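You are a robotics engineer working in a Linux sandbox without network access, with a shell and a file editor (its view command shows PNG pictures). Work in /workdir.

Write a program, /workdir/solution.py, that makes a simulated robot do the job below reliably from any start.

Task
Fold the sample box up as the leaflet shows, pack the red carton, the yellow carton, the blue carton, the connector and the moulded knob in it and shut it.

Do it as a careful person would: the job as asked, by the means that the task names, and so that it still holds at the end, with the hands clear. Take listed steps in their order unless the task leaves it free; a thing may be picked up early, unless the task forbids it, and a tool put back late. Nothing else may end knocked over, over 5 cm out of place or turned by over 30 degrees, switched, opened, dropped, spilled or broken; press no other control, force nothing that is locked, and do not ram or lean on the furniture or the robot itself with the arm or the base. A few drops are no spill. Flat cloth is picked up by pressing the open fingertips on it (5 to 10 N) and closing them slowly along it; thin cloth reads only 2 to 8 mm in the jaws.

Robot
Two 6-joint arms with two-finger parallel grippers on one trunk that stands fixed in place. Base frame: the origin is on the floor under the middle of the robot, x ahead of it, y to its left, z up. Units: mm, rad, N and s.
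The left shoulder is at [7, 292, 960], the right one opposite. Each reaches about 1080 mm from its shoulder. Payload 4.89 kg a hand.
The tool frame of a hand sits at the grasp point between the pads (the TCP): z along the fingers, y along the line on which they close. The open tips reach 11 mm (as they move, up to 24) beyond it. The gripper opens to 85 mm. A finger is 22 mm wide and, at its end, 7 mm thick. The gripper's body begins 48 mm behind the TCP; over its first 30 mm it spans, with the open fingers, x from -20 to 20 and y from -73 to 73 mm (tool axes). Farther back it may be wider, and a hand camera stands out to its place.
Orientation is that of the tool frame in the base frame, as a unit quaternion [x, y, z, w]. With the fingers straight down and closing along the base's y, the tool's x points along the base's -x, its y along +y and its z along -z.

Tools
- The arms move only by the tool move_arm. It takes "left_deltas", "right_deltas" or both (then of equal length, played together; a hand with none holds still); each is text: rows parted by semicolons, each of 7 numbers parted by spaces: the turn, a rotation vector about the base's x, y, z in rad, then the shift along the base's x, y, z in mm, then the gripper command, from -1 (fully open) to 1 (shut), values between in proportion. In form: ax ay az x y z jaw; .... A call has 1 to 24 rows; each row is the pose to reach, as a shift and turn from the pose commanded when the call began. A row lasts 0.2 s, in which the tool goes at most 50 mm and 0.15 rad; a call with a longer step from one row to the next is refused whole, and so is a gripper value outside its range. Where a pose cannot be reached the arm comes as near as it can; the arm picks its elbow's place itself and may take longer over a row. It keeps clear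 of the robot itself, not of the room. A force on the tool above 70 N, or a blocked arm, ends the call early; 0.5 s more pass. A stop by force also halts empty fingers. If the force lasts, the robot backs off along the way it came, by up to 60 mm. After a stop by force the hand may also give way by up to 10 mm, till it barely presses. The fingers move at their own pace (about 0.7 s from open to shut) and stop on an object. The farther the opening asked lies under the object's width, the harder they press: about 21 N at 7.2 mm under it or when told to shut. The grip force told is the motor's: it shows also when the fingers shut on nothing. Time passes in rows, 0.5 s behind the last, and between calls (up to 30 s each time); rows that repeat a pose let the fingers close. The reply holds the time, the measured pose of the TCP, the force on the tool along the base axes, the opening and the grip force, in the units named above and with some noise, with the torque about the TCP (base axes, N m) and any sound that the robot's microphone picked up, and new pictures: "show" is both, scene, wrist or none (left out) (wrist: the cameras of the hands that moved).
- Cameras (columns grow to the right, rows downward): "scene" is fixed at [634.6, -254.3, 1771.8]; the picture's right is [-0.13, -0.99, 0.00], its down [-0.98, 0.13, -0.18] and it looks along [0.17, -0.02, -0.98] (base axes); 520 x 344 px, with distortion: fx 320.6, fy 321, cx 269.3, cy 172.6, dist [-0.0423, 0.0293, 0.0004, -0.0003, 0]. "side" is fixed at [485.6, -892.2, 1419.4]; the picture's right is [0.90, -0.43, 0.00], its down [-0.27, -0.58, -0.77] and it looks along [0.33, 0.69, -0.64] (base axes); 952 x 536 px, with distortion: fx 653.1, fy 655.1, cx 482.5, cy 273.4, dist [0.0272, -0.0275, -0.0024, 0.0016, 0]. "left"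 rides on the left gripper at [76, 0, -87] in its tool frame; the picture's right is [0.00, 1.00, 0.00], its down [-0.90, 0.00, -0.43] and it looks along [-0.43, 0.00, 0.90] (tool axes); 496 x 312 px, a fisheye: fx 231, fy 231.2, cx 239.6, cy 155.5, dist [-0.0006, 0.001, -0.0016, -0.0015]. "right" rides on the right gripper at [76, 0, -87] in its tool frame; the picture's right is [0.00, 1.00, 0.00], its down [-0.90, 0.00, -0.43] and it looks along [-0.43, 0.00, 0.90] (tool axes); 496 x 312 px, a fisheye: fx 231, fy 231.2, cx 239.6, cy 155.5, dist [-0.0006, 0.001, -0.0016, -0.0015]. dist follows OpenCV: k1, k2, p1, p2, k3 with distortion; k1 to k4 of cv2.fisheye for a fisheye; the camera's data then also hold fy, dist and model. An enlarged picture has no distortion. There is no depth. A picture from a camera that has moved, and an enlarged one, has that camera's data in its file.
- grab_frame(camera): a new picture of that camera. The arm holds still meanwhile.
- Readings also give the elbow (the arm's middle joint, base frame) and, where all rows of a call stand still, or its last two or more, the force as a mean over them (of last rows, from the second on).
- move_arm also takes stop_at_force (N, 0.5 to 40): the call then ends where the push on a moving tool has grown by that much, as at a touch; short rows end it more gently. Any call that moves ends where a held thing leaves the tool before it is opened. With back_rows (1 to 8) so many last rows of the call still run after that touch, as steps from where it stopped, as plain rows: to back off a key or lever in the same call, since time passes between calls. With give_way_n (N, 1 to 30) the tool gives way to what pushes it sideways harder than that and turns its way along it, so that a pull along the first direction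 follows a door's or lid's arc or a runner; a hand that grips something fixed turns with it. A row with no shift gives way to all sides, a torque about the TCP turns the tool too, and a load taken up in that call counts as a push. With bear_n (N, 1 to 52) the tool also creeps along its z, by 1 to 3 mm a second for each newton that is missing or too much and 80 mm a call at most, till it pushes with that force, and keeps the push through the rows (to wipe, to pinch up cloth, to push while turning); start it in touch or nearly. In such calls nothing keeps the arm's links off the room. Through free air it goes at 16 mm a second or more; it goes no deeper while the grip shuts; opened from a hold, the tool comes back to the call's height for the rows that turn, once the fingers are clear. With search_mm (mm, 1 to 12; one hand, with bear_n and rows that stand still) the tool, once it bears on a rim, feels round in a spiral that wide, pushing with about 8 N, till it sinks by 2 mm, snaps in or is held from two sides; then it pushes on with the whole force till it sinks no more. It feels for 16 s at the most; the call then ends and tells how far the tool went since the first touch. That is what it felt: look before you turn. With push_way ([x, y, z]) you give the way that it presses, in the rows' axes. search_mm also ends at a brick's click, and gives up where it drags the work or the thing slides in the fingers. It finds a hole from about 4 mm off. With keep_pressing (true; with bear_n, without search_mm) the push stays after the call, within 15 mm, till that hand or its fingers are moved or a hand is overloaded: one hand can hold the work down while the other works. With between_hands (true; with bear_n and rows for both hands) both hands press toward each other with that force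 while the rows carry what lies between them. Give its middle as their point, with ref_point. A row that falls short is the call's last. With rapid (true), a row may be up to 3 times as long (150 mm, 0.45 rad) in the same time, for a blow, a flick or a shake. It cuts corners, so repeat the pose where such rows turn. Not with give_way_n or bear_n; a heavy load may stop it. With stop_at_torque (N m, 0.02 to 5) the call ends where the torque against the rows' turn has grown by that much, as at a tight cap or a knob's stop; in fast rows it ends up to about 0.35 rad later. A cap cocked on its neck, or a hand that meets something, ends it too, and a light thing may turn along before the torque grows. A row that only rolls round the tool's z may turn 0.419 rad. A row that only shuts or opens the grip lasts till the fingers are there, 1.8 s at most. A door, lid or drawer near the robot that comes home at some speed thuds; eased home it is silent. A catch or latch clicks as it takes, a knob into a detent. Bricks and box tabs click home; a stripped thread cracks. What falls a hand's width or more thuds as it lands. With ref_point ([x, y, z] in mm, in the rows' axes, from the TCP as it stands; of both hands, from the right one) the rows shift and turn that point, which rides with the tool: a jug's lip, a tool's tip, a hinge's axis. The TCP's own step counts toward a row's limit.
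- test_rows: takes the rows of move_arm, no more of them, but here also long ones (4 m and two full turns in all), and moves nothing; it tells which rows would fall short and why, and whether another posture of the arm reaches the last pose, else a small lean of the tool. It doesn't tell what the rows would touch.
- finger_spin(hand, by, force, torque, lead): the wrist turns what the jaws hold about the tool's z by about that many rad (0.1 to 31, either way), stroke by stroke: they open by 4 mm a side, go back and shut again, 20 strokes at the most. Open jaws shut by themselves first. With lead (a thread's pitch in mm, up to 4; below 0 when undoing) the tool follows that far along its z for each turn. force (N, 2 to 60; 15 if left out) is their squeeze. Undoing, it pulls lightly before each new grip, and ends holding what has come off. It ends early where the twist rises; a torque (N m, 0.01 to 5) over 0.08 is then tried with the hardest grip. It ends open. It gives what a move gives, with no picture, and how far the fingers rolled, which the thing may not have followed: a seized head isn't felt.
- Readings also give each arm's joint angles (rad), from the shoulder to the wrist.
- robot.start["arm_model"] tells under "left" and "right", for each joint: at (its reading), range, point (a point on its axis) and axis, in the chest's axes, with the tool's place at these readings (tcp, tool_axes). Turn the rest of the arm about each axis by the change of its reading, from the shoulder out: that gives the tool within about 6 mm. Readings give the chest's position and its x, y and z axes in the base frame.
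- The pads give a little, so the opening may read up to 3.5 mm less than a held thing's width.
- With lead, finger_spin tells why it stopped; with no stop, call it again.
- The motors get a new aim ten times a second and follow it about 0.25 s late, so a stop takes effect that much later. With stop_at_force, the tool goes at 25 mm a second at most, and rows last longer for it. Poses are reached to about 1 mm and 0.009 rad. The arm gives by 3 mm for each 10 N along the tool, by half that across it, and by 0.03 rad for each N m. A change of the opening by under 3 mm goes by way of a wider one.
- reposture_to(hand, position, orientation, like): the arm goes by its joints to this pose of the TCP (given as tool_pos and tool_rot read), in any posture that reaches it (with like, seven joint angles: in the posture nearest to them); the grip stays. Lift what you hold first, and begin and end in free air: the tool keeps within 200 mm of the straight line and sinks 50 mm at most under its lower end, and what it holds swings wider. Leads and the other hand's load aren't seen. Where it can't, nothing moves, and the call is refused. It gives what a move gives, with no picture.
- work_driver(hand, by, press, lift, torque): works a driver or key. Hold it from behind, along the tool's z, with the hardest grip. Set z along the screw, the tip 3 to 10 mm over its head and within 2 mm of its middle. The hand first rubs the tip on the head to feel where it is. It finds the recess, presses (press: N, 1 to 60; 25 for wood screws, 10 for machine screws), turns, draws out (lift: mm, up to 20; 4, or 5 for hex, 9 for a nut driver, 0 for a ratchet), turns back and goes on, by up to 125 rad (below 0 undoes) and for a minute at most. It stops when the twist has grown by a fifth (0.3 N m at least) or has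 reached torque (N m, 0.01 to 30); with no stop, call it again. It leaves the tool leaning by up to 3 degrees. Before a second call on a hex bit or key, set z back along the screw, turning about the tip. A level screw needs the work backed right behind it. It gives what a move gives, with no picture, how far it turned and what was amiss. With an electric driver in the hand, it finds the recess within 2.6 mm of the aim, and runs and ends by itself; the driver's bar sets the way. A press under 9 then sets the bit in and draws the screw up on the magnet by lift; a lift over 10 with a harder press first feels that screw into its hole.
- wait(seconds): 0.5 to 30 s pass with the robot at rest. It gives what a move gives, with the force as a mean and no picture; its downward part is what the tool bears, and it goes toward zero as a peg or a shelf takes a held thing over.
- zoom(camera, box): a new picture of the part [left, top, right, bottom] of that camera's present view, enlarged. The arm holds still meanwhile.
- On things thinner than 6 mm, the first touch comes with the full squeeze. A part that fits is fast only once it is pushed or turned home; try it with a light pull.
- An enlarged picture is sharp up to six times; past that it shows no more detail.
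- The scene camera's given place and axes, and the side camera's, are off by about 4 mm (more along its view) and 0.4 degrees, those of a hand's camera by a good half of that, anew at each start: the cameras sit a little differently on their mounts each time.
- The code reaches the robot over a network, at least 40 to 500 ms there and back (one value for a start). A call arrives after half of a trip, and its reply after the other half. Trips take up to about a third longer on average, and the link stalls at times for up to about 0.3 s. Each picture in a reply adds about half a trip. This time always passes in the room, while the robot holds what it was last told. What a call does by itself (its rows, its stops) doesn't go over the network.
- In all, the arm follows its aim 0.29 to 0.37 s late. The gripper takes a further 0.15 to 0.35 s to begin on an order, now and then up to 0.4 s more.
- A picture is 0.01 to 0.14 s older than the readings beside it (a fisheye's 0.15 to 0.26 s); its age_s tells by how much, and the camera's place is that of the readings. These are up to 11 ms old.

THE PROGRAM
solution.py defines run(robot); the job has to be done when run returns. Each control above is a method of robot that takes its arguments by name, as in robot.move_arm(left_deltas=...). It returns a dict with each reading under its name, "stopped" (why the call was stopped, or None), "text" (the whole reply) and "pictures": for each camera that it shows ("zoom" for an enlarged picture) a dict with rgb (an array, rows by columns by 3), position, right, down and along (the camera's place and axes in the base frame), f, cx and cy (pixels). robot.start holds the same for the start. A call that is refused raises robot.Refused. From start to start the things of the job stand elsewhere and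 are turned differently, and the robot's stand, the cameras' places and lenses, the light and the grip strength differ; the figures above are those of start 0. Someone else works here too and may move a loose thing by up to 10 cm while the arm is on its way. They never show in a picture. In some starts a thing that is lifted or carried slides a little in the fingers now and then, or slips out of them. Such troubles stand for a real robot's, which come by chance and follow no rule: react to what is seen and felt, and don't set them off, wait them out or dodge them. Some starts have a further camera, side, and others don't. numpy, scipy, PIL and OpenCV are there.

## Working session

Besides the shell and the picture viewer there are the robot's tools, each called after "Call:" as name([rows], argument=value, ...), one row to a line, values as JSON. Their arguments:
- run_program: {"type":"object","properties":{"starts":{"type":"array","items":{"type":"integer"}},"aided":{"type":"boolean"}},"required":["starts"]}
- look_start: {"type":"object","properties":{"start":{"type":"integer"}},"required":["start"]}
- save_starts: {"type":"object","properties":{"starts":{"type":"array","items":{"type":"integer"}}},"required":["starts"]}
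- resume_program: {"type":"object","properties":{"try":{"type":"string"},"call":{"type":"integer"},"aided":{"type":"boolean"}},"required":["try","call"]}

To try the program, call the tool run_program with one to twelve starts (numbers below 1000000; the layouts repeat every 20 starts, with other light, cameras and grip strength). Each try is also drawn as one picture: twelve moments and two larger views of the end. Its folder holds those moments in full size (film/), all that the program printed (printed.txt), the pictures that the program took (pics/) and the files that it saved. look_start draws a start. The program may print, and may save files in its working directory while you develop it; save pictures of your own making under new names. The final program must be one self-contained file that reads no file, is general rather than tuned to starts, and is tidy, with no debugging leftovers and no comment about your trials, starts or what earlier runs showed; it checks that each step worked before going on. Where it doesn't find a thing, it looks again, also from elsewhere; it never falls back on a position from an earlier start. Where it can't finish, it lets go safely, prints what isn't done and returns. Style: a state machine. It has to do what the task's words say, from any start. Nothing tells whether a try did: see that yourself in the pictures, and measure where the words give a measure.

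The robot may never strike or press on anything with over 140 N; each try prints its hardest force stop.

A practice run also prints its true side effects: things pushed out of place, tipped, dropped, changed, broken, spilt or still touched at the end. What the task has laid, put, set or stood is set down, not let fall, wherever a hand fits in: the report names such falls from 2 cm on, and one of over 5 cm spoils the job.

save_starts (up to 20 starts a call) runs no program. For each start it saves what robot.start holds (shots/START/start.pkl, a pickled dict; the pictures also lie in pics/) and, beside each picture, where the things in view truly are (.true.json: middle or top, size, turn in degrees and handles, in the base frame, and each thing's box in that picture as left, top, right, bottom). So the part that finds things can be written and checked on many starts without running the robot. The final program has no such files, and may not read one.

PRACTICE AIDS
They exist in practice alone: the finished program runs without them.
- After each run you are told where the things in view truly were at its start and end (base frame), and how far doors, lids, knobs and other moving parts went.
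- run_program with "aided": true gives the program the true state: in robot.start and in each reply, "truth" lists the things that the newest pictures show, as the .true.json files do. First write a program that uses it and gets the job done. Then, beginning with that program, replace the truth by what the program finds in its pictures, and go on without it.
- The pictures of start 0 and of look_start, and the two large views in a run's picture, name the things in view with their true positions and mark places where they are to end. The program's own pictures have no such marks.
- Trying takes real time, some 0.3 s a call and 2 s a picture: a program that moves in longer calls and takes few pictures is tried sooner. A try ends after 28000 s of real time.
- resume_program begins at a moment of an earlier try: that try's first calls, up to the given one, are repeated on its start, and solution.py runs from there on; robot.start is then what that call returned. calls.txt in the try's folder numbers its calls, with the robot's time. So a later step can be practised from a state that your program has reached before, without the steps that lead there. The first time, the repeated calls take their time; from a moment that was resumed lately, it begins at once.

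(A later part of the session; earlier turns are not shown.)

```bash
cd /workdir && cat src/job.py
```

```text
# ---------------------------------------------------------------- the job

USUAL_HEIGHT = 750.0
# How far the middle of the floor lies from the table's front edge while these parts are folded.
FOR_SIDES, FOR_FRONT, FOR_LID, FOR_BACK = 10.0, 92.0, 165.0, 82.0
EARS = [('ear', s, end) for s in (1, -1) for end in (-1, 1)]
# Where each thing goes in the box: u, v and the turn of its length.
SLOTS = {'red carton': (49, 20, 0), 'yellow carton': (0, 20, 0), 'blue carton': (-49, 20, 0),
         'connector': (28, -23, 0), 'moulded knob': (-40, -22, 90)}
INSIDE = [(-77, -49), (77, -49), (77, 56), (-77, 56)]


class Job:
    """Each state looks, checks how far its step has got, does the next piece of it and names the next state."""

    def __init__(self, robot):
        self.arms, self.scene = Arms(robot), robot.start['pictures']['scene']
        self.mounts = {camera: np.zeros(6) for camera in MOUNT_SPREAD}
        ahead = self.scene['along'] * (USUAL_HEIGHT - self.scene['position'][2]) / self.scene['along'][2]
        self.box = Box(self.scene['position'] + ahead, 0)
        self.edge = Frame(self.box.origin - 200 * level(heading(self.box.origin)), heading(self.box.origin) - 90)
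        self.ends = (-300, 300)
        (self.near, self.far), self.first_poses = HANDS, dict(self.arms.aim)
        self.things, self.unsure, self.station, self.tries = {}, [], 0.0, Counter()
        self.last_look, self.doubted = None, None

    # ------------------------------------------------------------ getting about

    @property
    def table(self):
        return self.box.origin[2]

    @property
    def outward(self):
        return self.edge.yaw - 90

    @property
    def headroom(self):
        return max(self.table + 110, self.box.corners()[:, 2].max() + 45)

    def side(self, hand):
        """The side of the box, along its u, on which this hand works."""
        return int(np.sign((self.arms.base[hand] - self.arms.base[OTHER[hand]]) @ self.box.way(1, 0)))

    def hand_at(self, s):
        return next(hand for hand in HANDS if self.side(hand) == s)

    def lift(self, *hands):
        self.arms.move({h: [self.above(h, self.arms.aim[h])] for h in hands})
        self.arms.settle(*hands)

    def go(self, goals, look=False):
        """Brings each hand over the work and down to its pose. With look, returns what their cameras see there."""
        self.arms.move({h: [self.above(h, self.arms.aim[h]), self.above(h, pose)] + [pose] * 3
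                        for h, pose in goals.items()}, show='wrist' if look else None)
        self.arms.settle(*goals)
        return [self.view(h, self.arms.reading['pictures'][h]) for h in goals] if look else None

    def reaching(self, hand, pose):
        """The pose, leaning toward the shoulder if the arm needs it."""
        return self.arms.within_reach(hand, lambda lean: [pose.but(lean=pose.lean + lean)],
                                      self.arms.homeward(hand, pose.tip))[0]

    def above(self, hand, pose):
        return self.reaching(hand, pose.raised(self.headroom))

    def aside(self, hand):
        """A pose that leaves the work free: the one in which the hand began, drawn in toward its shoulder."""
        pose = self.first_poses[hand]
        spare = max(0, apart(pose.tip, self.arms.base[hand]) - 440)
        return pose.shifted(spare * self.arms.homeward(hand, pose.tip)).but(width=self.arms.aim[hand].width)

    def lookout(self, hand, target, spin=0):
        way = self.outward + (-70 if hand == 'left' else 70)
        tip = [*(target + 115 * level(way))[:2], max(self.table + 160, self.headroom)]
        return self.reaching(hand, Pose(tip, way + spin))

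    def let_go(self):
        """Sets down what a hand holds, opens it and draws both hands back."""
        arms = self.arms
        for hand in HANDS:
            arms.settle(hand)
            pose = arms.aim[hand]
            if pose.asked < pose.width - 2:
                if arms.width(hand) > 2 and arms.bearing(hand) < 5:
                    arms.move({hand: [pose.but(tip=[*pose.tip[:2], self.table + 2])]}, step=4, stop_at_force=6)
                arms.move({hand: [arms.aim[hand].but(width=pose.width + (12 if pose.width > 12 else 44))] * 4})
            if pose.tip[2] < self.table + 60:
                distance = 45 + 0.6 * np.linalg.norm(pose.lean)
                arms.move({hand: [arms.aim[hand].shifted(-distance * pose.R[:, 2])]}, step=20)
        self.lift(*HANDS)

    # ------------------------------------------------------------ looking

    def view(self, camera, picture=None):
        picture = picture or self.arms.call('grab_frame', camera=camera)['pictures'][camera]
        top = grid(self.edge, np.arange(self.ends[0] + 20, self.ends[1] - 20, 15.0), np.arange(15, 430, 15.0))
        return View(camera, picture, self.mounts[camera], top.reshape(-1, 3))

    def overview(self):
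        self.go({h: self.aside(h) for h in HANDS})
        return self.view('scene')

    def look(self):
        """Finds the box and the angles of its creases with both hand cameras."""
        if self.last_look == self.arms.calls:
            return self.box
        for attempt in range(2):
            corners = self.box.corners()
            target = (corners.min(0) + corners.max(0)) / 2
            views = self.go({h: self.lookout(h, target) for h in HANDS}, look=True)
            box, share = read_box(views, self.box, self.unsure)
            if share > 0.36:
                self.place_box(box)
                self.unsure, self.last_look = [], self.arms.calls
                return box
            self.place_box(search_box(self.overview(), self.box, 200, trust=0.12)[1])
        raise Setback('the box is not to be seen')

    def place_box(self, box):
        """Notes where the box is, and with it the things that lie in it."""
        for name in filter(self.is_inside, SIZES):
            thing = self.things[name]
            self.things[name] = thing.at(Frame(box.point(*self.box.local(thing.origin)),
                                               thing.yaw + box.yaw - self.box.yaw))
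        self.box = box

    def approach(self, goals):
        """Goes to poses just off the box and makes sure that it is still there."""
        views, doubted, self.doubted = self.go(goals, look=True), self.doubted, None
        if has_moved(views, self.box) and not (doubted and apart(doubted.origin, self.box.origin) < 3):
            self.doubted = self.box
            raise Setback('the box seems to have moved')

    def expect(self, folds):
        """Notes the angles that a step should leave, to be checked at the next look."""
        self.box, self.unsure = self.box.folded(folds), list(dict.fromkeys(self.unsure + list(folds)))

    def find_things(self, views, names):
        places = grid(self.edge, np.arange(self.ends[0] + 10, self.ends[1] - 10, 4.0), np.arange(8, 480, 4.0))
        for name in names:
            score, thing = max((search_thing(view, name, places) for view in views), key=lambda found: found[0])
            self.things.pop(name, None)
            if score > 0.12:
                self.things[name] = thing

    def look_at(self, hand, name):
        """Finds a thing with a hand's camera, near where it was or else anywhere on the table."""
        for attempt in range(2):
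            if name in self.things:
                place, steps = self.things[name].origin, np.arange(-140, 141, 4.0)
                if self.spot(self.view_over(hand, place), name, grid(Frame(place, 0), steps, steps)):
                    return self.things[name]
            self.find_things([self.overview()], [name])
        raise Setback(f'the {name} is not to be seen')

    def view_over(self, hand, place):
        way = self.arms.homeward(hand, place)
        over = Pose(place + 30 * way, heading(way), width=60).raised(self.headroom + 20)
        return self.go({hand: self.reaching(hand, over)}, look=True)[0]

    def spot(self, view, name, places):
        """Whether the view shows the thing among the places. If so it is noted, on the table or on the box's floor."""
        score, thing = search_thing(view, name, places)
        if score < 0.22:
            self.things.pop(name)
            return False
        on_card = clearance(self.box.outlines()['floor'], [thing.origin]) < 0
        origin = [*thing.origin[:2], self.table + CARD * on_card]
        self.things[name] = fit_thing(view, thing.at(Frame(origin, thing.yaw)), 5)[1]
        return True

    # ------------------------------------------------------------ states: getting ready

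    def find(self):
        """Finds the blank, the table's edges and the things in the scene camera's picture."""
        view = self.overview()
        score, box = search_box(view, self.box, 400)
        if score < 0.6:
            raise Setback('the blank is not to be seen')
        self.box = fit_box([view], box, height=40, reaches=(5, 3, 3))[0]
        self.near, self.far = sorted(HANDS, key=lambda h: apart(self.arms.base[h], self.box.origin))
        self.edge = Frame(self.box.origin, heading(self.box.origin) - 90)
        self.edge = find_edge([view], self.edge, np.arange(-50, 51, 1.5), np.arange(-300, 301, 8.0),
                              np.arange(-330, -40, 3.0))[1]

        self.go({self.near: self.reaching(self.near, Pose(self.box.point(0, 0, 40), self.outward))})
        self.arms.press([self.near], 8, depth=80)
        height = self.arms.pose(self.near).tip[2] - CARD
        self.lift(self.near)
        self.box, self.edge = (Box(view.onto_table(self.box.origin, height), self.box.yaw),
                               Frame(view.onto_table(self.edge.origin, height), self.edge.yaw))
        self.ends = (find_side(view, self.edge, -1), find_side(view, self.edge, 1))
        return 'calibrate'

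    def calibrate(self):
        """Uses the flat blank to find how the cameras sit on their mounts, then finds the edge and the things."""
        middle = self.box.point(0, 40)
        views = [view for spin in (-75, 0, 75)
                 for view in self.go({h: self.lookout(h, middle, spin * self.side(h)) for h in HANDS}, look=True)]
        scene, mounts = self.overview(), dict(self.mounts)
        box, share = fit_box(views + [scene], fit_box(views, self.box)[0], mounts=mounts, reaches=(8, 5, 3, 3))
        if share < 0.6:
            return 'find'
        self.box, self.mounts = box, mounts
        strength, self.edge = find_edge(views, self.edge, np.arange(-3, 3.1, 0.25), np.arange(-260, 261, 5.0),
                                        np.arange(-25, 25, 1.0))
        if strength < 0.2:
            return 'find'
        self.find_things([scene] + views[2:4], SIZES)
        self.last_look = self.arms.calls
        return 'make_room'

    def plan_drag(self, along):
        """The best way for the blank to this place along the edge: its cost, its frames and the things in its way."""
        goal, outline = Frame(self.edge.point(along, FOR_SIDES), self.edge.yaw), Box((0, 0, 0), 0).corners()
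        later = [Frame(goal.point(0, v), goal.yaw) for v in (40, FOR_FRONT - FOR_SIDES + 5)]
        stretch = apart(self.arms.base[self.far], later[-1].origin)
        # The wrists, leaning out over the sides, need room toward the trunk and within the table's right end.
        cramped = max(0, 310 - min(goal.point(313 * s, -47)[0] for s in (1, -1))) + max(0, along + 353 - self.ends[1])
        plans = []
        for lead in (1.0, 0.4, 2.5):
            frames = route(self.box, goal, wrap(goal.yaw - self.box.yaw), lead)
            gaps = {name: clearance(outline, np.concatenate([f.local(thing.footprint()) for f in frames + later]))
                    for name, thing in self.things.items()}
            depth = [self.edge.local(f.origin + outline @ f.R.T)[:, 1].max() for f in frames]
            cost = (sum(np.interp(gap, [6, 7, 25], [120, 25, 0]) for gap in gaps.values())
                    + 0.02 * max(0, stretch - 865) ** 2 + 0.1 * apart(goal.origin, self.box.origin)
                    + 5 * max(0, max(depth) - max(420, depth[0])) + 15 * cramped)
            plans.append((cost, frames, frames + later, [name for name, gap in gaps.items() if gap < 7]))
        return min(plans, key=lambda plan: plan[0])

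    def make_room(self):
        """Chooses the place at the table's edge, moves things out of the blank's way and drags it there."""
        self.look()
        alongs = np.arange(self.ends[0] + 150, self.ends[1] - 150, 10.0)
        _, frames, swept, blocking = min(map(self.plan_drag, alongs), key=lambda plan: plan[0])
        if blocking:
            self.put_aside(blocking[0], np.concatenate([self.box.at(frame).corners() for frame in swept]))
            return 'make_room'
        self.station = self.edge.local(frames[-1].origin)[0]
        self.drag(frames)
        return 'sides'

    def drag(self, frames):
        """Slides the flat blank through the frames with a fingertip pressed on each back ear, or as near it as it gets."""
        arms, start, paths = self.arms, self.box, {}
        # The fingertips go further than the blank is to go, as they slip on the card.
        first = start.point(0, 84)
        ahead = [Frame(first + 1.1 * (f.point(0, 84) - first), start.yaw + 1.2 * wrap(f.yaw - start.yaw)) for f in frames]
        for hand in HANDS:
            s = self.side(hand)
            for v in (0, -40, -70):
                path = lambda lean: [Pose(f.point(106 * s, v, CARD + 8), heading(f.way(s, 0)), lean) for f in ahead]
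                paths[hand] = arms.within_reach(hand, path, arms.homeward(hand, start.origin), 36)
                if arms.stretch(hand, paths[hand]) <= REACH:
                    break
        self.approach({h: path[0].shifted(UP * 45) for h, path in paths.items()})
        arms.move({h: path[:1] for h, path in paths.items()})
        arms.press(HANDS, 20)
        self.box = start.at(frames[-1])
        arms.move({h: path[1:] for h, path in paths.items()}, step=10, bear_n=20, push_way=[0, 0, -1])
        self.lift(*HANDS)

    def carry(self, goal, height=0):
        """Takes the box by a raised wall to the goal, sliding it or this high over the table."""
        arms, hand, box = self.arms, self.near, self.box
        if box.locked:
            grip = Pose(box.point(0, -60.7, 14 if height else 25), box.yaw, width=9, asked=0)
            over = grip.but(width=26)
        else:
            hand = max((self.near, self.far), key=lambda h: box.folds['side', self.side(h)] > 60)
            grip = Pose(box.point(86.5 * self.side(hand), 0, 10), box.yaw - 90, width=3, asked=0)
            over = Pose(box.point(92 * self.side(hand), 0, 10), box.yaw - 90, width=32)
        spin = wrap(goal.yaw - box.yaw)
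        ways = [(flip, route(box, goal, turned)) for flip in (0, 180)
                for turned in ([spin] if abs(spin) < 150 else [spin, spin - 360 * np.sign(spin)])]
        poses = lambda flip, frames: [grip.but(facing=grip.facing + flip).carried(box, frame) for frame in frames]
        flip, frames = min(ways, key=lambda way: np.abs(np.unwrap([arms.roll(hand, p) for p in poses(*way)],
< truncated lines 281-450 >
...    if box.folds['back'] > 31:
            return 'pack'
        # The wrist leans far out over its side; turning the box keeps it away from the table's right end.
        excess = self.station + (320 if self.far == 'right' else -320) - (self.ends[1] - 150)
        if self.in_place(FOR_BACK, 12, turned=180 - np.clip(excess / 5, 0, 30)):
            hand, s = self.far, self.side(self.far)
            hold = Pose(box.point(-20 * s, -5, 10), heading(box.way(-0.5 * s, -1)), box.way(-20 * s, -10))
            path = back_path(box, s, max(92, self.edge.local(box.point(62 * s, 95))[1] + 95 + 20))
            outside = path[0].shifted(box.way(55 * s, 15, -4))
            self.approach({self.near: hold.shifted(UP * 45), hand: outside.raised(self.table + 60)})
            self.hold_down(self.near, hold)
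            self.expect({'back': 44, 'lid': box.folds['lid']})
            arms.move({hand: [outside, path[0].shifted(-UP * 4)]})
            arms.move({hand: path}, step=25)
            arms.call('wait', seconds=3)
            arms.move({hand: [path[-1].shifted(box.way(40 * s, 40)), path[-1].shifted(box.way(90 * s, 50, 40))]})
            self.lift(*HANDS)
        return 'back_wall'

    # ------------------------------------------------------------ states: packing

    def obstacles(self, but):
        return np.concatenate([placed_rim(self.box, slice(None), RIM_PLACES)]
                              + [thing.rim() for name, thing in self.things.items() if name != but])

    def grasp(self, hand, thing):
        """The grip from above with the most room and the least lean: its cost and its pose, with the jaws open."""
        arms, obstacles, grips = self.arms, self.obstacles(thing.name), []
        for yaw in thing.yaw + np.arange(0, 360, 30 if thing.round else 90):
            across = not thing.round and abs(wrap(yaw - thing.yaw, 180)) > 45
            home, along = arms.homeward(hand, thing.origin), level(yaw)
            way = unit(along * np.sign(home @ along + 1e-6) + 0.4 * home)
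            for spare in (20, 10):
                width = thing.size[0 if across else 1] + spare
                # A leaning finger's lower corner needs room over the table.
                at = lambda lean: [Pose(thing.point(0, 0, 4 + 0.2 * np.linalg.norm(lean)) + 0.1 * lean, yaw, lean, width)]
                pose, = arms.within_reach(hand, at, way, 40)
                gap = min(pose.shifted(UP * z).gap(obstacles) for z in range(0, 150, 12))
                grips.append((np.linalg.norm(pose.lean) + 25 * across + (20 - spare) / 2 + 12 * max(0, 5 - gap)
                              + 0.03 * abs(arms.roll(hand, pose)) + 3 * max(0, abs(arms.roll(hand, pose)) - 130)
                              + 10 * max(0, arms.stretch(hand, [pose]) - REACH), pose))
        return min(grips, key=lambda grip: grip[0])

    def pick(self, hand, name):
        """Grips a thing and lifts it. Returns the pose in which the hand gripped it."""
        arms, thing = self.arms, self.look_at(hand, name)
        over = self.grasp(hand, thing)[1].shifted(UP * 60)
        view, = self.go({hand: over}, look=True)
        score, thing = fit_thing(view, thing, 8)
        pose = self.grasp(hand, thing)[1]
        if score < 0.22:
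            raise Setback(f'the {name} has moved')
        self.things[name] = thing
        width = thing.size[0 if abs(wrap(pose.facing - thing.yaw, 180)) > 45 else 1]
        grip = pose.but(width=width, asked=0)
        arms.move({hand: [pose.shifted(UP * 60)] + [pose.shifted(UP * (thing.size[2] + 4))] * 2}, step=25)
        arms.settle(hand)
        if arms.move({hand: [pose]}, step=5, stop_at_force=8):
            raise Setback(f'a finger has met something at the {name}')
        arms.move({hand: [grip] * 5})
        if abs(arms.width(hand) - width + 1.5) > 5:
            raise Setback(f'the {name} is not in the jaws')
        return grip

    def put(self, hand, name, grip, stations, goal):
        """Carries the gripped thing through the stations, each a place and a height, and sets it down at the goal."""
        arms, thing = self.arms, self.things[name]
        ends = [grip.carried(thing, Frame(goal.origin, goal.yaw + flip)) for flip in (0, 180)]
        end = min(ends, key=lambda p: abs(arms.roll(hand, p)) + max(0, arms.stretch(hand, [p]) - REACH))
        path = [self.reaching(hand, grip.but(tip=[*place[:2], grip.tip[2] + z])) for place, z in stations]
        arms.move({hand: path + [end.shifted(UP * (stations[-1][1] - goal.origin[2] + thing.origin[2]))] * 2},
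                  carrying=True)
        self.things[name] = thing.at(goal)
        arms.move({hand: [end.shifted(UP * 24)] * 2}, step=20, carrying=True)
        arms.settle(hand)
        arms.move({hand: [end.shifted(-UP * 4)]}, step=4, carrying=True, stop_at_force=4)
        arms.move({hand: [arms.aim[hand].but(width=grip.width + 8)] * 4})
        self.lift(hand)

    def put_aside(self, name, keep_clear):
        """Moves a thing to a free place that the nearer hand reaches well."""
        thing = self.things[name]
        hand = min(HANDS, key=lambda h: self.grasp(h, thing)[0] + 3 * (h == self.far))
        self.go({OTHER[hand]: self.aside(OTHER[hand])})
        grip = self.pick(hand, name)
        thing, others = self.things[name], [t for n, t in self.things.items() if n != name]
        places = grid(self.edge, np.arange(self.ends[0] + 45, self.ends[1] - 45, 10.0), np.arange(45, 380, 10.0))

        def cost(place):
            room = min([clearance(keep_clear, [place]) + 10] + [apart(place, t.origin) - 15 for t in others])
            return (apart(place, thing.origin) + 20 * max(0, 60 - room)
                    + sum(5 * max(0, apart(place, self.arms.base[h]) - 895) for h in (hand, self.near)))

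        goal = Frame(min(places.reshape(-1, 3), key=cost), thing.yaw)
        self.put(hand, name, grip, [(thing.origin, 28)], goal)

    def is_inside(self, name):
        return name in self.things and clearance(INSIDE, [self.box.local(self.things[name].origin)]) < -5

    def is_packed(self, name):
        """Whether the thing lies in its place in the box, or at least in the box when it will not go there."""
        if not self.is_inside(name):
            return False
        thing = self.things[name]
        return self.tries[name] > 2 or self.margin(thing) > 0 and apart(thing.origin, self.slot(name).origin) < 12

    def margin(self, thing):
        """How well a thing in the box keeps out of the way of the lid's flaps."""
        return min(-clearance(INSIDE, [corner]) for corner in self.box.local(thing.footprint()))

    def slot(self, name, shift=0.0):
        u, v, yaw = SLOTS[name]
        return Frame(self.box.point(u * self.side(self.far) + shift, v, CARD), self.box.yaw + yaw)

    def free_slot(self, name):
        """The thing's place in the box, shifted as far as its neighbours there need."""
        neighbours = [thing.rim() for other, thing in self.things.items() if other != name and self.is_inside(other)]

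        def cost(shift):
            thing = self.things[name].at(self.slot(name, shift))
            room = min([self.margin(thing) + 2] + [clearance(thing.footprint(), rim) for rim in neighbours])
            return abs(shift) + 5 * max(0, 6 - room)

        return self.slot(name, min(range(-8, 9), key=cost))

    def check_contents(self):
        """Looks into the box for the things that should be there."""
        inside = list(filter(self.is_inside, SIZES))
        if inside:
            view = self.view_over(self.near, self.box.origin)
            for name in inside:
                self.spot(view, name, grid(self.box, np.arange(-88, 89, 4.0), np.arange(-64, 65, 4.0), CARD))

    def pack(self):
        box, hand = self.look(), self.near
        self.go({self.far: self.aside(self.far)})
        self.check_contents()
        loose = [name for name in SIZES if not self.is_packed(name)]
        if not loose:
            return 'shut'
        name = loose[0]
        if name not in self.things:
            self.look_at(hand, name)
            return 'pack'
        if self.grasp(hand, self.things[name])[0] > 24 and apart(self.things[name].origin, self.arms.base[hand]) > 900:
            self.put_aside(name, box.corners())
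            return 'pack'
        self.tries[name] += self.is_inside(name) + (name not in self.tries)
        grip = self.pick(hand, name)
        thing, slot = self.things[name], self.free_slot(name)
        goal = Frame(slot.origin, slot.yaw + (thing.yaw - grip.facing) * thing.round)
        # The thing travels low and round the raised lid.
        here = box.local(thing.origin)
        wide = np.sign(here[0]) * max(abs(here[0]), 195)
        stations = [(thing.origin, 28)] + [(box.point(wide, v), 28) for v in (here[1], 0) if here[1] > 30]
        gate = box.point(np.clip(here[0], -140, 140), np.clip(here[1], -115, 0))
        self.put(hand, name, grip, [(thing.origin, 30)] if self.is_inside(name) else stations + [(gate, 40), (gate, 52)],
                 goal)
        return 'pack'

    # ------------------------------------------------------------ states: shutting

    def shutting_place(self):
        """Where both arms have room to work across the box, and their wrists stay within the table's right end."""
        left = 1 if self.near == 'left' else -1
        along, distance, _ = self.edge.local([757, 171 * left, 0])
        place = self.edge.point(min(along, self.ends[1] - 335), max(distance, 95))
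        return Frame(place, heading(self.arms.homeward(self.near, place)) - 90 + 20 * left)

    def shut(self):
        """One hand brings the lid over and bends its tuck in; the other keeps the box from sliding."""
        box, arms, hand, helper = self.look(), self.arms, self.near, self.far
        if box.shut:
            return 'press_front'
        s = self.side(hand)
        if box.lid_slope > 140:
            self.approach({hand: straddle(box, s, (-10, 85), (-58, 86)), helper: self.aside(helper)})
            self.press_lid(hand, box)
            return 'shut'
        goal = self.shutting_place()
        if apart(goal.origin, box.origin) > 30 or abs(wrap(goal.yaw - box.yaw)) > 8:
            self.carry(goal)
            return 'shut'
        push = [lid_push(box, s, way) for way in np.linspace(box.lid_slope, max(box.lid_slope, 120), 8)]
        behind = push[0].shifted(box.way(0, 18, -6))
        self.approach({helper: wall_pinch(box, -s, 60, 30), hand: behind.raised(self.headroom)})
        arms.move({helper: [wall_pinch(box, -s, 31, 30)] + [wall_pinch(box, -s, 31, 9, 0)] * 4})
        if not 4 < arms.width(helper) < 14:
            raise Setback('the front wall is not in the jaws')
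        self.expect({'back': 50, 'lid': 35, 'tuck': 50})
        arms.move({hand: [behind] + push + [lid_cradle(box, s, 42, 38, 36, 20, 4), lid_cradle(box, s, 43, 50, 36, 16, 4)]},
                  step=25)

        # The helper changes to behind the back wall, out of the way of the wings.
        backstop = lambda u, v, z: Pose(box.point(-u * s, v, z), heading(box.way(0, 1)), box.way(0, 32), 70)
        arms.move({helper: [wall_pinch(box, -s, 31, 20)] * 3 + [wall_pinch(box, -s, 45, 20).shifted(box.way(-12 * s, 0)),
                                                                wall_pinch(box, -s, 80, 20).shifted(box.way(-90 * s, -10))]})
        arms.settle(helper)
        arms.move({hand: [lid_cradle(box, s, lid, 50, *x) for lid, *x in ((48, 38, 17, 4), (53, 40, 18, 3), (58, 42, 19, 2),
                                                                         (63, 44, 20, 1), (68, 45, 20, 0))],
                   helper: [backstop(200, 0, 90), backstop(200, 110, 60)]})
        arms.move({helper: [backstop(20, 100, 31)] + [backstop(20, 78, 31)] * 2})

        # Bending the tuck pushes the box back against the helper.
        arms.settle(*HANDS)
        held = box.at(Frame(box.point(0, box.local(arms.aim[helper].tip)[1] - 75), box.yaw))
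        for stage in ((68, 70, 42, 21), (68, 95, 37, 21), (68, 110, 34, 21), (68, 122, 32, 21),
                      (74, 119, 32, 21), (79, 115, 34, 18), (83, 110, 40, 11)):
            arms.move({hand: [lid_cradle(held, s, *stage)] * 2}, step=5)
        self.press_lid(hand, held)
        arms.move({helper: [backstop(20, 100, 35), backstop(200, 110, 130)]})
        arms.call('wait', seconds=4)
        return 'shut'

    def press_lid(self, hand, box):
        """Presses the lid home, its tuck being in, and takes the hand away."""
        arms, s = self.arms, self.side(hand)
        self.expect({'back': 88, 'lid': 92, 'tuck': 86})
        arms.move({hand: [straddle(box, s, (-10, 51), (-58, 52)), straddle(box, s, (-15, 41), (-66, 49))]},
                  step=4, stop_at_force=12)
        arms.call('wait', seconds=3)
        off = arms.aim[hand].shifted(UP * 25)
        arms.move({hand: [off, off.shifted(box.way(160 * s, 0, 100))]})

    def press_front(self):
        """Presses the top of the front wall down once more, as each grip on that wall eases it up a little."""
        box, hand = self.look(), self.near
        thumb = self.reaching(hand, Pose(box.point(0, -61, 52), heading(box.way(0, 1))))
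        self.approach({hand: thumb.shifted(UP * 40), self.far: self.aside(self.far)})
        self.arms.move({hand: [thumb] * 2})
        self.arms.settle(hand)
        # The arm gives outward under load; aiming inward keeps the box from tipping.
        self.arms.move({hand: [thumb.shifted(box.way(0, 7, -28))]}, step=2, stop_at_force=30)
        self.arms.move({hand: [thumb]})
        self.lift(hand)
        self.expect({'back': 88, 'lid': 92})
        return 'done' if self.look().shut else 'shut'


STEPS = {'find': 'finding the blank', 'calibrate': 'measuring the blank', 'make_room': 'bringing the blank to the edge',
         'sides': 'raising the sides', 'ears': 'turning the ears in', 'front_wall': 'locking the front wall',
         'turn_round': 'turning the tray round', 'lid_flaps': 'raising the flaps of the lid',
         'back_wall': 'raising the back wall', 'pack': 'packing the things', 'shut': 'shutting the lid',
         'press_front': 'pressing the front wall down'}
VISITS = {'pack': 20, 'lid_flaps': 11, 'sides': 10}


def run(robot):
    job, state, visits = Job(robot), 'find', Counter()
    while state != 'done':
        visits[state] += 1
        if visits[state] > VISITS.get(state, 7):
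            names = list(STEPS)
            print('Not done:', ', '.join(STEPS[name] for name in names[names.index(state):]) + '.')
            break
        try:
            state = getattr(job, state)()
        except (Setback, robot.Refused) as trouble:
            print(f'Trouble in {STEPS[state]}: {trouble}')
            try:
                job.let_go()
            except (Setback, robot.Refused) as more:
                print(f'Trouble in letting go: {more}')
    else:
        print('The box is folded, packed and shut.')
```

```bash
cd /workdir && sed -n 278,455p src/job.py
```

```text
                for turned in ([spin] if abs(spin) < 150 else [spin, spin - 360 * np.sign(spin)])]
        poses = lambda flip, frames: [grip.but(facing=grip.facing + flip).carried(box, frame) for frame in frames]
        flip, frames = min(ways, key=lambda way: np.abs(np.unwrap([arms.roll(hand, p) for p in poses(*way)],
                                                                  period=360)).max())
        path, over = poses(flip, frames), over.but(facing=over.facing + flip)
        self.approach({hand: over.raised(self.table + 62), OTHER[hand]: self.aside(OTHER[hand])})
        arms.move({hand: [over] + path[:1] * 4})
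        if abs(arms.width(hand) - grip.width) > 0.3 * grip.width + 1:
            raise Setback('the wall is not in the jaws')
        self.place_box(box.at(goal))
        # Lifted, the box is held tilted so that its lid stays clear of the table.
        arms.move({hand: [p.but(lean=frame.way(0, -4 if height else 0)).shifted(UP * height)
                          for p, frame in zip(path, frames)]}, carrying=True)
        arms.move({hand: [path[-1].shifted(UP * height / 7), path[-1]] + [path[-1].but(width=over.width)] * 4}, step=10)
        self.lift(hand)

    def in_place(self, distance, slack, turned=0):
        """Whether the box lies at this distance from the edge; if it does not, it is brought there."""
        goal = Frame(self.edge.point(self.station, distance), self.edge.yaw + turned)
        across, along, _ = np.abs(goal.local(self.box.origin))
        spin = wrap(goal.yaw - self.box.yaw)
        if across < 35 and along + 1.5 * abs(spin) < slack:
            return True
        if max(self.box.folds['side', s] for s in (1, -1)) > 60:
            self.carry(goal)
        else:
            self.drag(route(self.box, goal, spin))
        return False

    # ------------------------------------------------------------ states: folding

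    def holder(self, hand, v):
        """A shut hand that leans to its own side and holds the box down."""
        s = self.side(hand)
        return self.reaching(hand, Pose(self.box.point(25 * s, v, 9), self.outward, self.box.way(25 * s, 0)))

    def hold_down(self, hand, pose):
        self.arms.move({hand: [pose] * 2})
        self.arms.press([hand], 38, keep=True)

    def sweep(self, hand, hold, panel, leaves, seconds, **path):
        """One hand holds the box down; the other lifts an overhanging flap, bends it over and keeps it there."""
        for degrees in range(0, 21, 2):
            hover, arc, off = sweep_path(self.box, panel, aside=self.edge.way(0, degrees), **path)
            if min(apart(pose.wrist, self.arms.base[hand]) for pose in arc) > CLOSEST:
                break
        self.approach({OTHER[hand]: hold.shifted(UP * 45), hand: hover})
        self.hold_down(OTHER[hand], hold)
        self.expect({panel: leaves})
        self.arms.move({hand: arc})
        self.arms.call('wait', seconds=seconds)
        self.arms.move({hand: off + [off[-1].raised(self.table + 70)]})
        self.lift(*HANDS)

    def sides(self):
        box = self.look()
        flat = [h for h in (self.near, self.far) if box.folds['side', self.side(h)] < 62]
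        if not flat:
            return 'ears'
        if self.in_place(FOR_SIDES, 11):
            hand = flat[0]
            self.sweep(hand, self.holder(OTHER[hand], 32), ('side', self.side(hand)), leaves=77, seconds=5,
                       along=-47, top=147, facing=self.outward)
        return 'sides'

    def ears(self):
        box, arms = self.look(), self.arms
        straight = [ear for ear in EARS if box.folds[ear] < 55]
        if not straight:
            return 'front_wall'
        s = straight[0][1]
        hand = self.hand_at(s)
        ears, hold = [ear for ear in straight if ear[1] == s], self.holder(OTHER[hand], 26)
        paths = [arms.within_reach(hand, lambda lean: ear_path(box, s, ear[2], lean), arms.homeward(hand, box.origin))
                 for ear in ears]
        over = lambda pose: pose.raised(self.table + 70)
        self.approach({OTHER[hand]: hold.shifted(UP * 45), hand: over(paths[0][0])})
        self.hold_down(OTHER[hand], hold)
        for ear, path in zip(ears, paths):
            self.expect({ear: 80})
            arms.move({hand: [over(path[0])] + path[:-3]})
            arms.call('wait', seconds=2)
            arms.move({hand: path[-3:] + [over(path[-1])]})
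        self.lift(*HANDS)
        return 'ears'

    def front_wall(self):
        """Raises the front wall, rolls the inner wall over the ears and presses its tabs into their slots."""
        box, arms = self.look(), self.arms
        if box.locked:
            return 'turn_round'
        if not self.in_place(FOR_FRONT, 15):
            return 'front_wall'

        # The holder keeps a side wall upright, so that its ear stops the front wall.
        def side_pinch(hand, u, z, width, asked=None):
            s = self.side(hand)
            return Pose(box.point(u * s, 12, z), self.outward, box.way(2.5 * s, 0), width, asked)

        holder = self.far if arms.stretch(self.far, [side_pinch(self.far, 92, 7, 3)]) < REACH + 8 else self.near
        hand, s = OTHER[holder], -self.side(holder)
        hover, rise, roll = front_path(box, s)
        regrip = regrip_path(box, s) if box.folds['inner'] > 20 else None
        self.approach({holder: side_pinch(holder, 92, 60, 32), hand: regrip[0].shifted(UP * 40) if regrip else hover})
        arms.move({holder: [side_pinch(holder, 92, 7, 32)] + [side_pinch(holder, 86.5, 6, 3, 0)] * 4})
        arms.press([holder], 30, keep=True)
        clicks = arms.clicks
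        if regrip:
            arms.move({hand: regrip}, step=12)
        else:
            self.expect({'front': 40})
            arms.move({hand: rise})
            arms.move({hand: roll}, step=8)
        self.expect({'front': 60, 'top': 35, 'inner': 75})
        arms.move({hand: [front_pinch(box, s, 90, 8)] * 3})
        for stage in (((100, 6), (112, 3), (125, 1)), ((135, 0), (145, 0), (155, 0)), ((165, 0), (180, 0))):
            arms.move({hand: [front_pinch(box, s, *x) for x in stage]}, step=4, stop_at_force=25)
        shut = front_pinch(box, s, 180).but(asked=0)
        arms.move({hand: [shut] * 4})
        # Where the tabs drag on the floor, a lower grip has more leverage.
        for lower in (3, 6):
            if arms.width(hand) > 9.9:
                loose = shut.but(width=arms.width(hand) + 4)
                arms.move({hand: [loose] * 2 + [loose.shifted(-UP * lower)] + [shut.shifted(-UP * lower)] * 4})

        # The holder changes over and presses on the wall's top like a thumb.
        eased = arms.aim[holder].shifted(UP * 11)
        arms.move({holder: [eased] * 3 + [eased.but(width=25)] * 3})
        self.lift(holder)
        self.go({holder: Pose(box.point(-48 * s, -59, 56), self.outward, box.way(-30 * s, 0))})
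        for force in (46, 52, 52):
            arms.move({hand: [arms.aim[hand].but(width=9, asked=8)] * 2})
            for _ in range(2):
                arms.press([holder], force, keep=True)
            if arms.clicks > clicks:
                self.box, self.unsure = box.folded(LOCKED), []
                break
            arms.move({holder: [arms.aim[holder].shifted(UP * 20)] * 2})
            arms.move({hand: [arms.aim[hand].but(width=15)] * 2 + [arms.aim[hand].but(width=9, asked=0)] * 4})
        arms.move({hand: [arms.aim[hand].but(width=40)] * 3})
        self.lift(hand)
        self.lift(holder)
        if not self.box.locked:
            raise Setback('the tabs have not clicked home')
        return 'front_wall'

    def turn_round(self):
        """Turns the tray so that the lid overhangs the table's edge."""
        box = self.look()
        goal = Frame(self.edge.point(self.station, FOR_LID), self.edge.yaw + 180)
        if abs(wrap(goal.yaw - box.yaw)) < 30:
            return 'lid_flaps'
        self.carry(goal, 28)
        return 'turn_round'

    def lid_flaps(self):
        box = self.look()
        flat = [h for h in (self.far, self.near) if box.folds['wing', self.side(h)] < 70]
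        if not flat and box.folds['tuck'] > 25:
            return 'back_wall'
        if self.in_place(FOR_LID, 11, turned=180):
            hand = flat[0] if flat else self.near
            s, hold = self.side(hand), self.holder(OTHER[hand], self.edge.local(box.origin)[1] - 20)
            if flat:
                self.sweep(hand, hold, ('wing', s), leaves=91, seconds=4, along=193, top=170, facing=self.outward)
            else:
                self.sweep(hand, hold, 'tuck', leaves=46, seconds=2, along=25 * s, top=115,
                           facing=heading(box.way(s, 0)))
        return 'lid_flaps'

    def back_wall(self):
        box, arms = self.look(), self.arms
        if box.folds['back'] > 31:
            return 'pack'
        # The wrist leans far out over its side; turning the box keeps it away from the table's right end.
        excess = self.station + (320 if self.far == 'right' else -320) - (self.ends[1] - 150)
        if self.in_place(FOR_BACK, 12, turned=180 - np.clip(excess / 5, 0, 30)):
            hand, s = self.far, self.side(self.far)
```

```bash
cd /workdir && cat src/motion.py src/paths.py
```

```text
"""Folds the sample box, packs it and shuts it.

The box is followed as a model of panels and creases that is fitted to the hand cameras' pictures. Flaps are lifted
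from below where they overhang the table's edge, and are bent past their place because the card springs back.
Lengths are in mm and angles in degrees.
"""
import re
from collections import Counter

import cv2
import numpy as np
from scipy import ndimage
from scipy.spatial.transform import Rotation

UP = np.array([0.0, 0.0, 1.0])
HANDS = ('left', 'right')
OTHER = {'left': 'right', 'right': 'left'}


class Setback(Exception):
    """A step did not work."""


# ---------------------------------------------------------------- geometry

def unit(v):
    v = np.asarray(v, float)
    return v / np.linalg.norm(v)


def turn(axis, degrees):
    return Rotation.from_rotvec(unit(axis) * np.radians(degrees)).as_matrix()


def wrap(degrees, period=360):
    return (degrees + period / 2) % period - period / 2


def heading(v):
    return np.degrees(np.arctan2(v[1], v[0]))


def planar(degrees):
    return np.array([np.cos(np.radians(degrees)), np.sin(np.radians(degrees))])


def level(degrees):
    return np.array([*planar(degrees), 0.0])


def apart(a, b):
    return np.hypot(a[0] - b[0], a[1] - b[1])


def clearance(polygon, points):
    """The least distance of the points from the polygon's convex hull, seen from above; negative inside."""
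    hull = cv2.convexHull(np.float32(polygon)[:, :2].copy())
    return min((-cv2.pointPolygonTest(hull, (float(p[0]), float(p[1])), True) for p in points), default=np.inf)


class Frame:
    """A frame on the table top: u and v lie in it, z is the height over it."""

    def __init__(self, origin, yaw):
        self.origin, self.yaw = np.array(origin, float), wrap(yaw)
        self.R = np.stack([level(yaw), level(yaw + 90), UP], 1)

    def point(self, u, v, z=0.0):
        return self.origin + self.way(u, v, z)

    def way(self, u, v, z=0.0):
        return self.R @ np.array([u, v, z], float)

    def local(self, p):
        return (np.asarray(p, float) - self.origin) @ self.R


# ---------------------------------------------------------------- moving

# The wrist's greatest distance from the shoulder, and its least from the shoulder's axis.
REACH, CLOSEST = 910.0, 295.0


def tip_length(width):
    """How far the fingertips reach beyond the TCP at this opening."""
    return float(np.interp(width, [0, 10, 20, 40, 60, 75, 85], [24, 24, 23.7, 22, 18.5, 14.5, 11]))


class Pose:
    """A hand's pose: the middle between its fingertips, the way its camera faces while it is upright,
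    the lean of its body (a level vector), its opening and the opening asked of it."""

    def __init__(self, tip, facing, lean=(0, 0, 0), width=0.0, asked=None):
        self.tip, self.facing, self.lean = np.array(tip, float), facing, np.array(lean, float)
        self.width, self.asked = width, width if asked is None else asked

    @classmethod
    def from_axes(cls, tip, R, width):
        body = -R[:, 2]
        lean = level(heading(body)) * np.degrees(np.arccos(np.clip(body[2], -1, 1)))
        tilt = Rotation.from_rotvec(np.radians(np.cross(UP, lean))).as_matrix()
        return cls(tip, heading(tilt.T @ R[:, 0]), lean, width)

    @property
    def R(self):
        tilt = Rotation.from_rotvec(np.radians(np.cross(UP, self.lean))).as_matrix()
        return tilt @ np.stack([level(self.facing), level(self.facing - 90), -UP], 1)

    @property
    def tcp(self):
        return self.tip - self.R[:, 2] * tip_length(self.width)

    @property
    def wrist(self):
        return self.tcp - 242 * self.R[:, 2]

    def but(self, **changes):
        values = dict(tip=self.tip, facing=self.facing, lean=self.lean, width=self.width)
        if 'width' not in changes:
            values['asked'] = self.asked
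        return Pose(**(values | changes))

    def shifted(self, by):
        return self.but(tip=self.tip + by)

    def raised(self, height):
        return self.but(tip=[*self.tip[:2], max(self.tip[2], height)])

    def carried(self, start, end):
        """This pose as it rides along with a frame that goes from start to end."""
        return self.but(tip=end.point(*start.local(self.tip)), facing=self.facing + end.yaw - start.yaw,
                        lean=end.R @ start.R.T @ self.lean)

    def fingers(self, step=1.0):
        """Points on the edges of both fingers, from the middle of their tips."""
        back = np.arange(0, 60, step)
        thick = np.interp(back, [0, 6.9, 7, 30, 52, 60], [7, 7, 13, 15, 33, 39])
        wide = np.where(back < 7, 11, 14)
        return np.concatenate([np.stack([x * wide, side * (self.width / 2 + y * thick), -back], 1)
                               for x in (-1, 0, 1) for side in (-1, 1) for y in (0, 1)]) @ self.R.T

    def gap(self, points):
        """The least distance from the points to the fingers, knuckles, body and camera."""
        half, local = self.width / 2, (points - self.tip) @ self.R
        local[:, 1] = np.abs(local[:, 1])
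        blocks = np.array([[(-11, half, -7), (11, half + 7, 0)], [(-14, half, -32), (14, half + 14, -7)],
                           [(-14, 0, -46), (14, half + 22, -32)], [(-20, 0, -110), (20, 73, -58)],
                           [(-14, 0, -58), (14, half + 33, -46)], [(-55, 0, -200), (100, 38, -105)]])
        outside = np.maximum(blocks[:, 0] - local[:, None], local[:, None] - blocks[:, 1])
        return np.linalg.norm(np.maximum(outside, 0), axis=2).min()


class Arms:
    """Moves the two hands through lists of poses and keeps the newest readings."""

    def __init__(self, robot):
        self.robot, self.reading, self.calls, self.clicks = robot, dict(robot.start), 0, 0
        chest, axes = np.array(robot.start['chest position']), np.array(robot.start['chest axes'])
        self.base = {h: chest + np.array(robot.start['arm_model'][h]['point'][0]) @ axes for h in HANDS}
        self.aim = {h: self.pose(h, min(self.width(h), 85.0)) for h in HANDS}

    def call(self, name, **arguments):
        reply = getattr(self.robot, name)(**arguments)
        self.reading.update(reply)
        self.calls += 1
        self.clicks += reply['text'].count('click')
        return reply

    def width(self, hand):
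        return self.reading[hand + '_gripper_width']

    def bearing(self, hand):
        """How hard the hand presses down."""
        return self.reading[hand + '_wrist_force'][2]

    def pose(self, hand, width=None):
        R = Rotation.from_quat(self.reading[hand + '_tool_rot']).as_matrix()
        width = self.aim[hand].width if width is None else width
        return Pose.from_axes(self.reading[hand + '_tool_pos'] + R[:, 2] * tip_length(width), R, width)

    def settle(self, *hands):
        """Takes the measured pose as the commanded one; right when the hand bears no load."""
        for hand in hands:
            self.aim[hand] = self.pose(hand).but(asked=self.aim[hand].asked)

    def homeward(self, hand, point):
        return level(heading(self.base[hand] - point))

    def roll(self, hand, pose):
        """The wrist's roll: zero when the camera faces the arm's own base."""
        return wrap(pose.facing - heading(self.base[hand] - pose.tip))

    def stretch(self, hand, poses):
        """The greatest distance of the wrist from the shoulder."""
        return max(np.linalg.norm(p.wrist - self.base[hand]) for p in poses)

    def within_reach(self, hand, path, way, most=30):
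        """The poses path(lean) for the least lean along this way with which the arm reaches them all."""
        for degrees in range(0, most + 1, 2):
            poses = path(way * degrees)
            if self.stretch(hand, poses) <= REACH:
                break
        return poses

    def spin(self, hand, a, b):
        """The turn from one pose's facing to the other's that keeps the wrist's roll in range."""
        swing = wrap(heading(self.base[hand] - b.tip) - heading(self.base[hand] - a.tip))
        return self.roll(hand, b) - self.roll(hand, a) + swing

    def rows_needed(self, hand, a, b, step):
        angle = np.radians(np.hypot(self.spin(hand, a, b), np.linalg.norm(b.lean - a.lean)) * 1.1)
        distance = np.linalg.norm(b.tcp - a.tcp)
        return max(1, int(np.ceil(max(distance / step, (distance + 24 * angle) / 47, angle / 0.145))))

    def rows_between(self, hand, a, b, count):
        mix = lambda p, q, k: p + (q - p) * k / count
        return [Pose(mix(a.tip, b.tip, k), mix(a.facing, a.facing + self.spin(hand, a, b), k), mix(a.lean, b.lean, k),
                     mix(a.width, b.width, k), b.asked if k == count else mix(a.asked, b.asked, k))
                for k in range(1, count + 1)]

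    def rows_through(self, paths, step):
        """The poses of all rows. Hands with equally many poses reach each of them together."""
        legs = {h: list(zip([self.aim[h]] + poses, poses)) for h, poses in paths.items()}
        counts = {h: [self.rows_needed(h, a, b, step) for a, b in legs[h]] for h in paths}
        if len({len(poses) for poses in paths.values()}) == 1:
            counts = dict.fromkeys(paths, np.max(list(counts.values()), 0))
        return {h: [row for (a, b), count in zip(legs[h], counts[h]) for row in self.rows_between(h, a, b, count)]
                for h in paths}

    def row(self, hand, pose):
        start = self.aim[hand]
        jaw = np.clip(1 - 2 * pose.asked / 85, -1, 1)
        values = [*Rotation.from_matrix(pose.R @ start.R.T).as_rotvec(), *(pose.tcp - start.tcp), jaw]
        return ' '.join('%.5f' % x for x in values)

    def move(self, paths, step=44.0, carrying=False, retreating=False, show=None, **options):
        """Runs each hand through its poses. Returns whether a touch (stop_at_force) ended the motion early.
        A blocked arm goes back the way it came."""
        starts, rows = dict(self.aim), self.rows_through(paths, step)
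        count = max(len(r) for r in rows.values())
        for first in range(0, count, 24):
            batch = {h: [r[min(k, len(r) - 1)] for k in range(first, min(count, first + 24))]
                     for h, r in rows.items()}
            deltas = {h + '_deltas': '; '.join(self.row(h, p) for p in r) for h, r in batch.items()}
            reply = self.call('move_arm', **deltas, **options, **({'show': show} if show and first + 24 >= count else {}))
            stopped, short = reply['stopped'], 'out of reach' in reply['text']
            if not stopped and not short:
                self.aim.update({h: r[-1] for h, r in batch.items()})
                continue
            found = re.search(r'stopped in row (\d+)', reply['text'])
            done = first + (int(found[1]) if found else 24)
            rest = {h: r[min(done, len(r) - 1):] for h, r in rows.items()}
            self.aim.update({h: r[0] for h, r in rest.items()})
            self.settle(*paths)
            if stopped and 'left the tool' in stopped and not carrying:
                return self.move(rest, step, carrying, retreating, show, **options)
            if stopped and 'blocked' in stopped and not retreating:
                self.move({h: [p.but(width=self.aim[h].width, asked=self.aim[h].asked)
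                               for p in r[:max(0, done - 3)][::-1] + [starts[h]]] for h, r in rows.items()},
                          retreating=True)
                raise Setback(stopped)
            if stopped and 'left the tool' not in stopped and 'stop_at_force' in options:
                return True
            raise Setback(stopped or 'a pose is out of reach')
        return False

    def press(self, hands, force, keep=False, depth=16):
        """Presses straight down where the hands stand, on something that is at most this far below."""
        lowest = {h: self.pose(h).tip[2] - depth for h in hands}
        for _ in range(5):
            self.move({h: [self.aim[h]] * 6 for h in hands}, bear_n=force, push_way=[0, 0, -1],
                      **({'keep_pressing': True} if keep else {}))
            if any(self.pose(h).tip[2] < lowest[h] for h in hands):
                break
            if all(self.bearing(h) > 0.6 * force for h in hands):
                return
        raise Setback('nothing bears the hand where it presses')

# ---------------------------------------------------------------- paths on the box
# s is +1 or -1: the side of the box, along its u, from which a hand works.

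def touching(pose, box, panel, place, gap=0.0, along_with=None):
    """The pose, shifted so that its fingers touch the panel from outside at this place of the flat blank;
    along_with is a further panel that lies in the same plane."""
    R, t = box.placements()[panel]
    outline = np.array(PANELS[panel][3] + PANELS[along_with or panel][3])
    fingers = pose.fingers() @ R
    flat = fingers[:, :2] + place
    over = ((flat >= outline.min(0) - 1) & (flat <= outline.max(0) + 1)).all(1)
    return pose.but(tip=R @ [*place, -CARD / 2 - fingers[over, 2].max() - gap] + t)


def sweep_path(box, panel, along, top, facing, aside):
    """A leaning finger's way in under an overhanging flap, round with it up to the angle top, and off it again."""
    parent, crease, run, outline = PANELS[panel]
    out, length = box.placements()[parent][0] @ [*run, 0], np.max((np.array(outline) - crease) @ run)
    finger = Pose(box.origin, facing, out * 40 + aside)

    def at(angle):
        radius = length - np.interp(angle, [0, 45, 130], [4, 11, 12])
        place = np.add(crease, np.multiply(run, radius)) + along * np.abs(run[::-1])
        return touching(finger, box.folded({panel: angle}), panel, place)

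    arc = [at(a) for a in np.linspace(0, top, int(top / 10) + 1)]
    outside = arc[0].shifted(out * 18 - UP * 4)
    return outside.shifted(UP * 50), [outside, arc[0].shifted(-UP * 4)] + arc, arc[::-3][1:4]


def ear_path(box, s, end, lean):
    """An upright finger's way round with an ear, and back off it."""
    ear, finger = ('ear', s, end), Pose(box.origin, heading(box.way(s, 0)), lean)

    def at(angle, gap=0.0):
        pose = touching(finger, box.folded({('side', s): 86, ear: angle}), ear, (103 * s, 90.7 * end), gap)
        return pose.but(tip=[*pose.tip[:2], box.origin[2] + 18])

    return [at(0, 14)] + [at(a) for a in np.linspace(0, 155, 11)] + [at(a) for a in (125, 100, 75)]


def front_path(box, s):
    """A finger's way in under the front wall, up with it, and over with the inner wall."""
    out, facing = box.way(0, -1), heading(box.way(s, 0))
    at = lambda folds, lean, v: touching(Pose(box.origin, facing, out * lean), box.folded(folds), 'inner', (30 * s, v))
    rise = [at({'front': a, 'top': 0, 'inner': 0}, 45 - a / 6, np.interp(a, [0, 45], [-142, -140]))
            for a in np.linspace(0, 90, 11)]
    roll = [at({'front': 90, 'top': a, 'inner': 0}, np.interp(a, [0, 70], [30, 0]), -140) for a in range(10, 91, 10)]
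    outside = rise[0].shifted(out * 30 - UP * 4)
    return outside.shifted(UP * 50), [outside, rise[0].shifted(-UP * 4)] + rise, roll


def front_pinch(box, s, angle, slack=0.0):
    """Upright jaws with one pad behind the front wall and one tip on the inner wall, turned over by this angle."""
    out, z = np.array([-6.7, 42.5]) + 28 * planar(90 + angle) - CARD / 2 * planar(180 + angle)
    width = CARD / 2 + slack - out
    return Pose(box.point(30 * s, -64 - out - width / 2, z), heading(box.way(s, 0)), width=width)


def regrip_path(box, s):
    """Open jaws' way round a front wall that has been rolled over before, and up with it."""
    return [straddle(box, s, rear, front, along=30 * s)
            for rear, front in (((-116, 24), (-64, 72)), ((-67, 26), (-15, 72)), ((-67, 30), (-16, 52)))]


def back_path(box, s, first):
    """A finger's way under the overhanging back wall, first at this v, and up with it."""
    out = box.way(s * np.cos(np.radians(30)), np.sin(np.radians(30)))
    return [touching(Pose(box.origin, heading(out), out * np.interp(a, [40, 90], [62, 50])), box.folded({'back': a}),
                     'back', (62 * s, np.interp(a, [15, 45], [first, 95])), along_with='lid')
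            for a in np.linspace(box.folds['back'], 91, 14)]


def lid_ridge(back, lid):
    """Where the tuck's crease is, as (v, z)."""
    return np.array([64, CARD / 2]) + 41 * planar(back) + 118 * planar(back + lid)


def straddle(box, s, rear, front, aside=0.0, along=0.0):
    """Jaws whose tips are at these two places (v, z) over the box."""
    span = np.subtract(front, rear)
    tilt = wrap(180 - heading(span), 180)
    R = turn(box.way(1, 0), -tilt) @ turn(box.way(0, 1), s * aside) @ Pose(box.origin, heading(box.way(s, 0))).R
    middle = rear + span / 2 + 11 * np.sin(np.radians(aside)) * planar(90 - tilt)
    return Pose.from_axes(box.point(along, *middle), R, np.linalg.norm(span))


def lid_push(box, s, way):
    """Open jaws round the tuck, the rear pad pushing the lid from behind till it slopes this way."""
    back = min(90, box.folds['back'] + 0.92 * (way - box.lid_slope))
    below, lean = np.interp(way, [57, 99, 120], [14, 18, 30]), np.interp(way, [71, 85, 109, 120], [15, 18, 32, 35])
    off = CARD / 2 + below * np.tan(np.radians(max(0, 90 - way - lean)))
    rear = lid_ridge(back, way - back) - below * planar(way) + off * planar(way - 90)
    return straddle(box, s, rear, rear + 60 * planar(180 - lean), 8)


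def lid_cradle(box, s, lid, tuck, on_lid, on_tuck, aside=0.0):
    """Jaws with one tip on the lid and one on the tuck, at these distances from the crease between them."""
    ridge, way = lid_ridge(90, lid), 90 + lid
    return straddle(box, s, ridge - on_lid * planar(way) + CARD / 2 * planar(way - 90),
                    ridge + on_tuck * planar(way + tuck) + CARD / 2 * planar(way + tuck - 90), aside)


def wall_pinch(box, s, z, width, asked=None):
    """Jaws round the front wall that lean out over a side, clear of the lid's way."""
    return Pose(box.point(49 * s, -60, z), heading(box.way(s, 0)), box.way(45 * s, 0), width, asked)


def route(start, goal, spin, lead=1.0):
    """Frames from start to goal; with lead under 1 the turn comes early, over 1 late."""
    a, b = start.point(0, 40), goal.point(0, 40)
    steps = max(2, int(max(apart(a, b) / 20, abs(spin) / 8)) + 1)
    yaws = [(k / steps, start.yaw + spin * (k / steps) ** lead) for k in range(steps + 1)]
    return [Frame(a + (b - a) * k - 40 * level(yaw + 90), yaw) for k, yaw in yaws]
```

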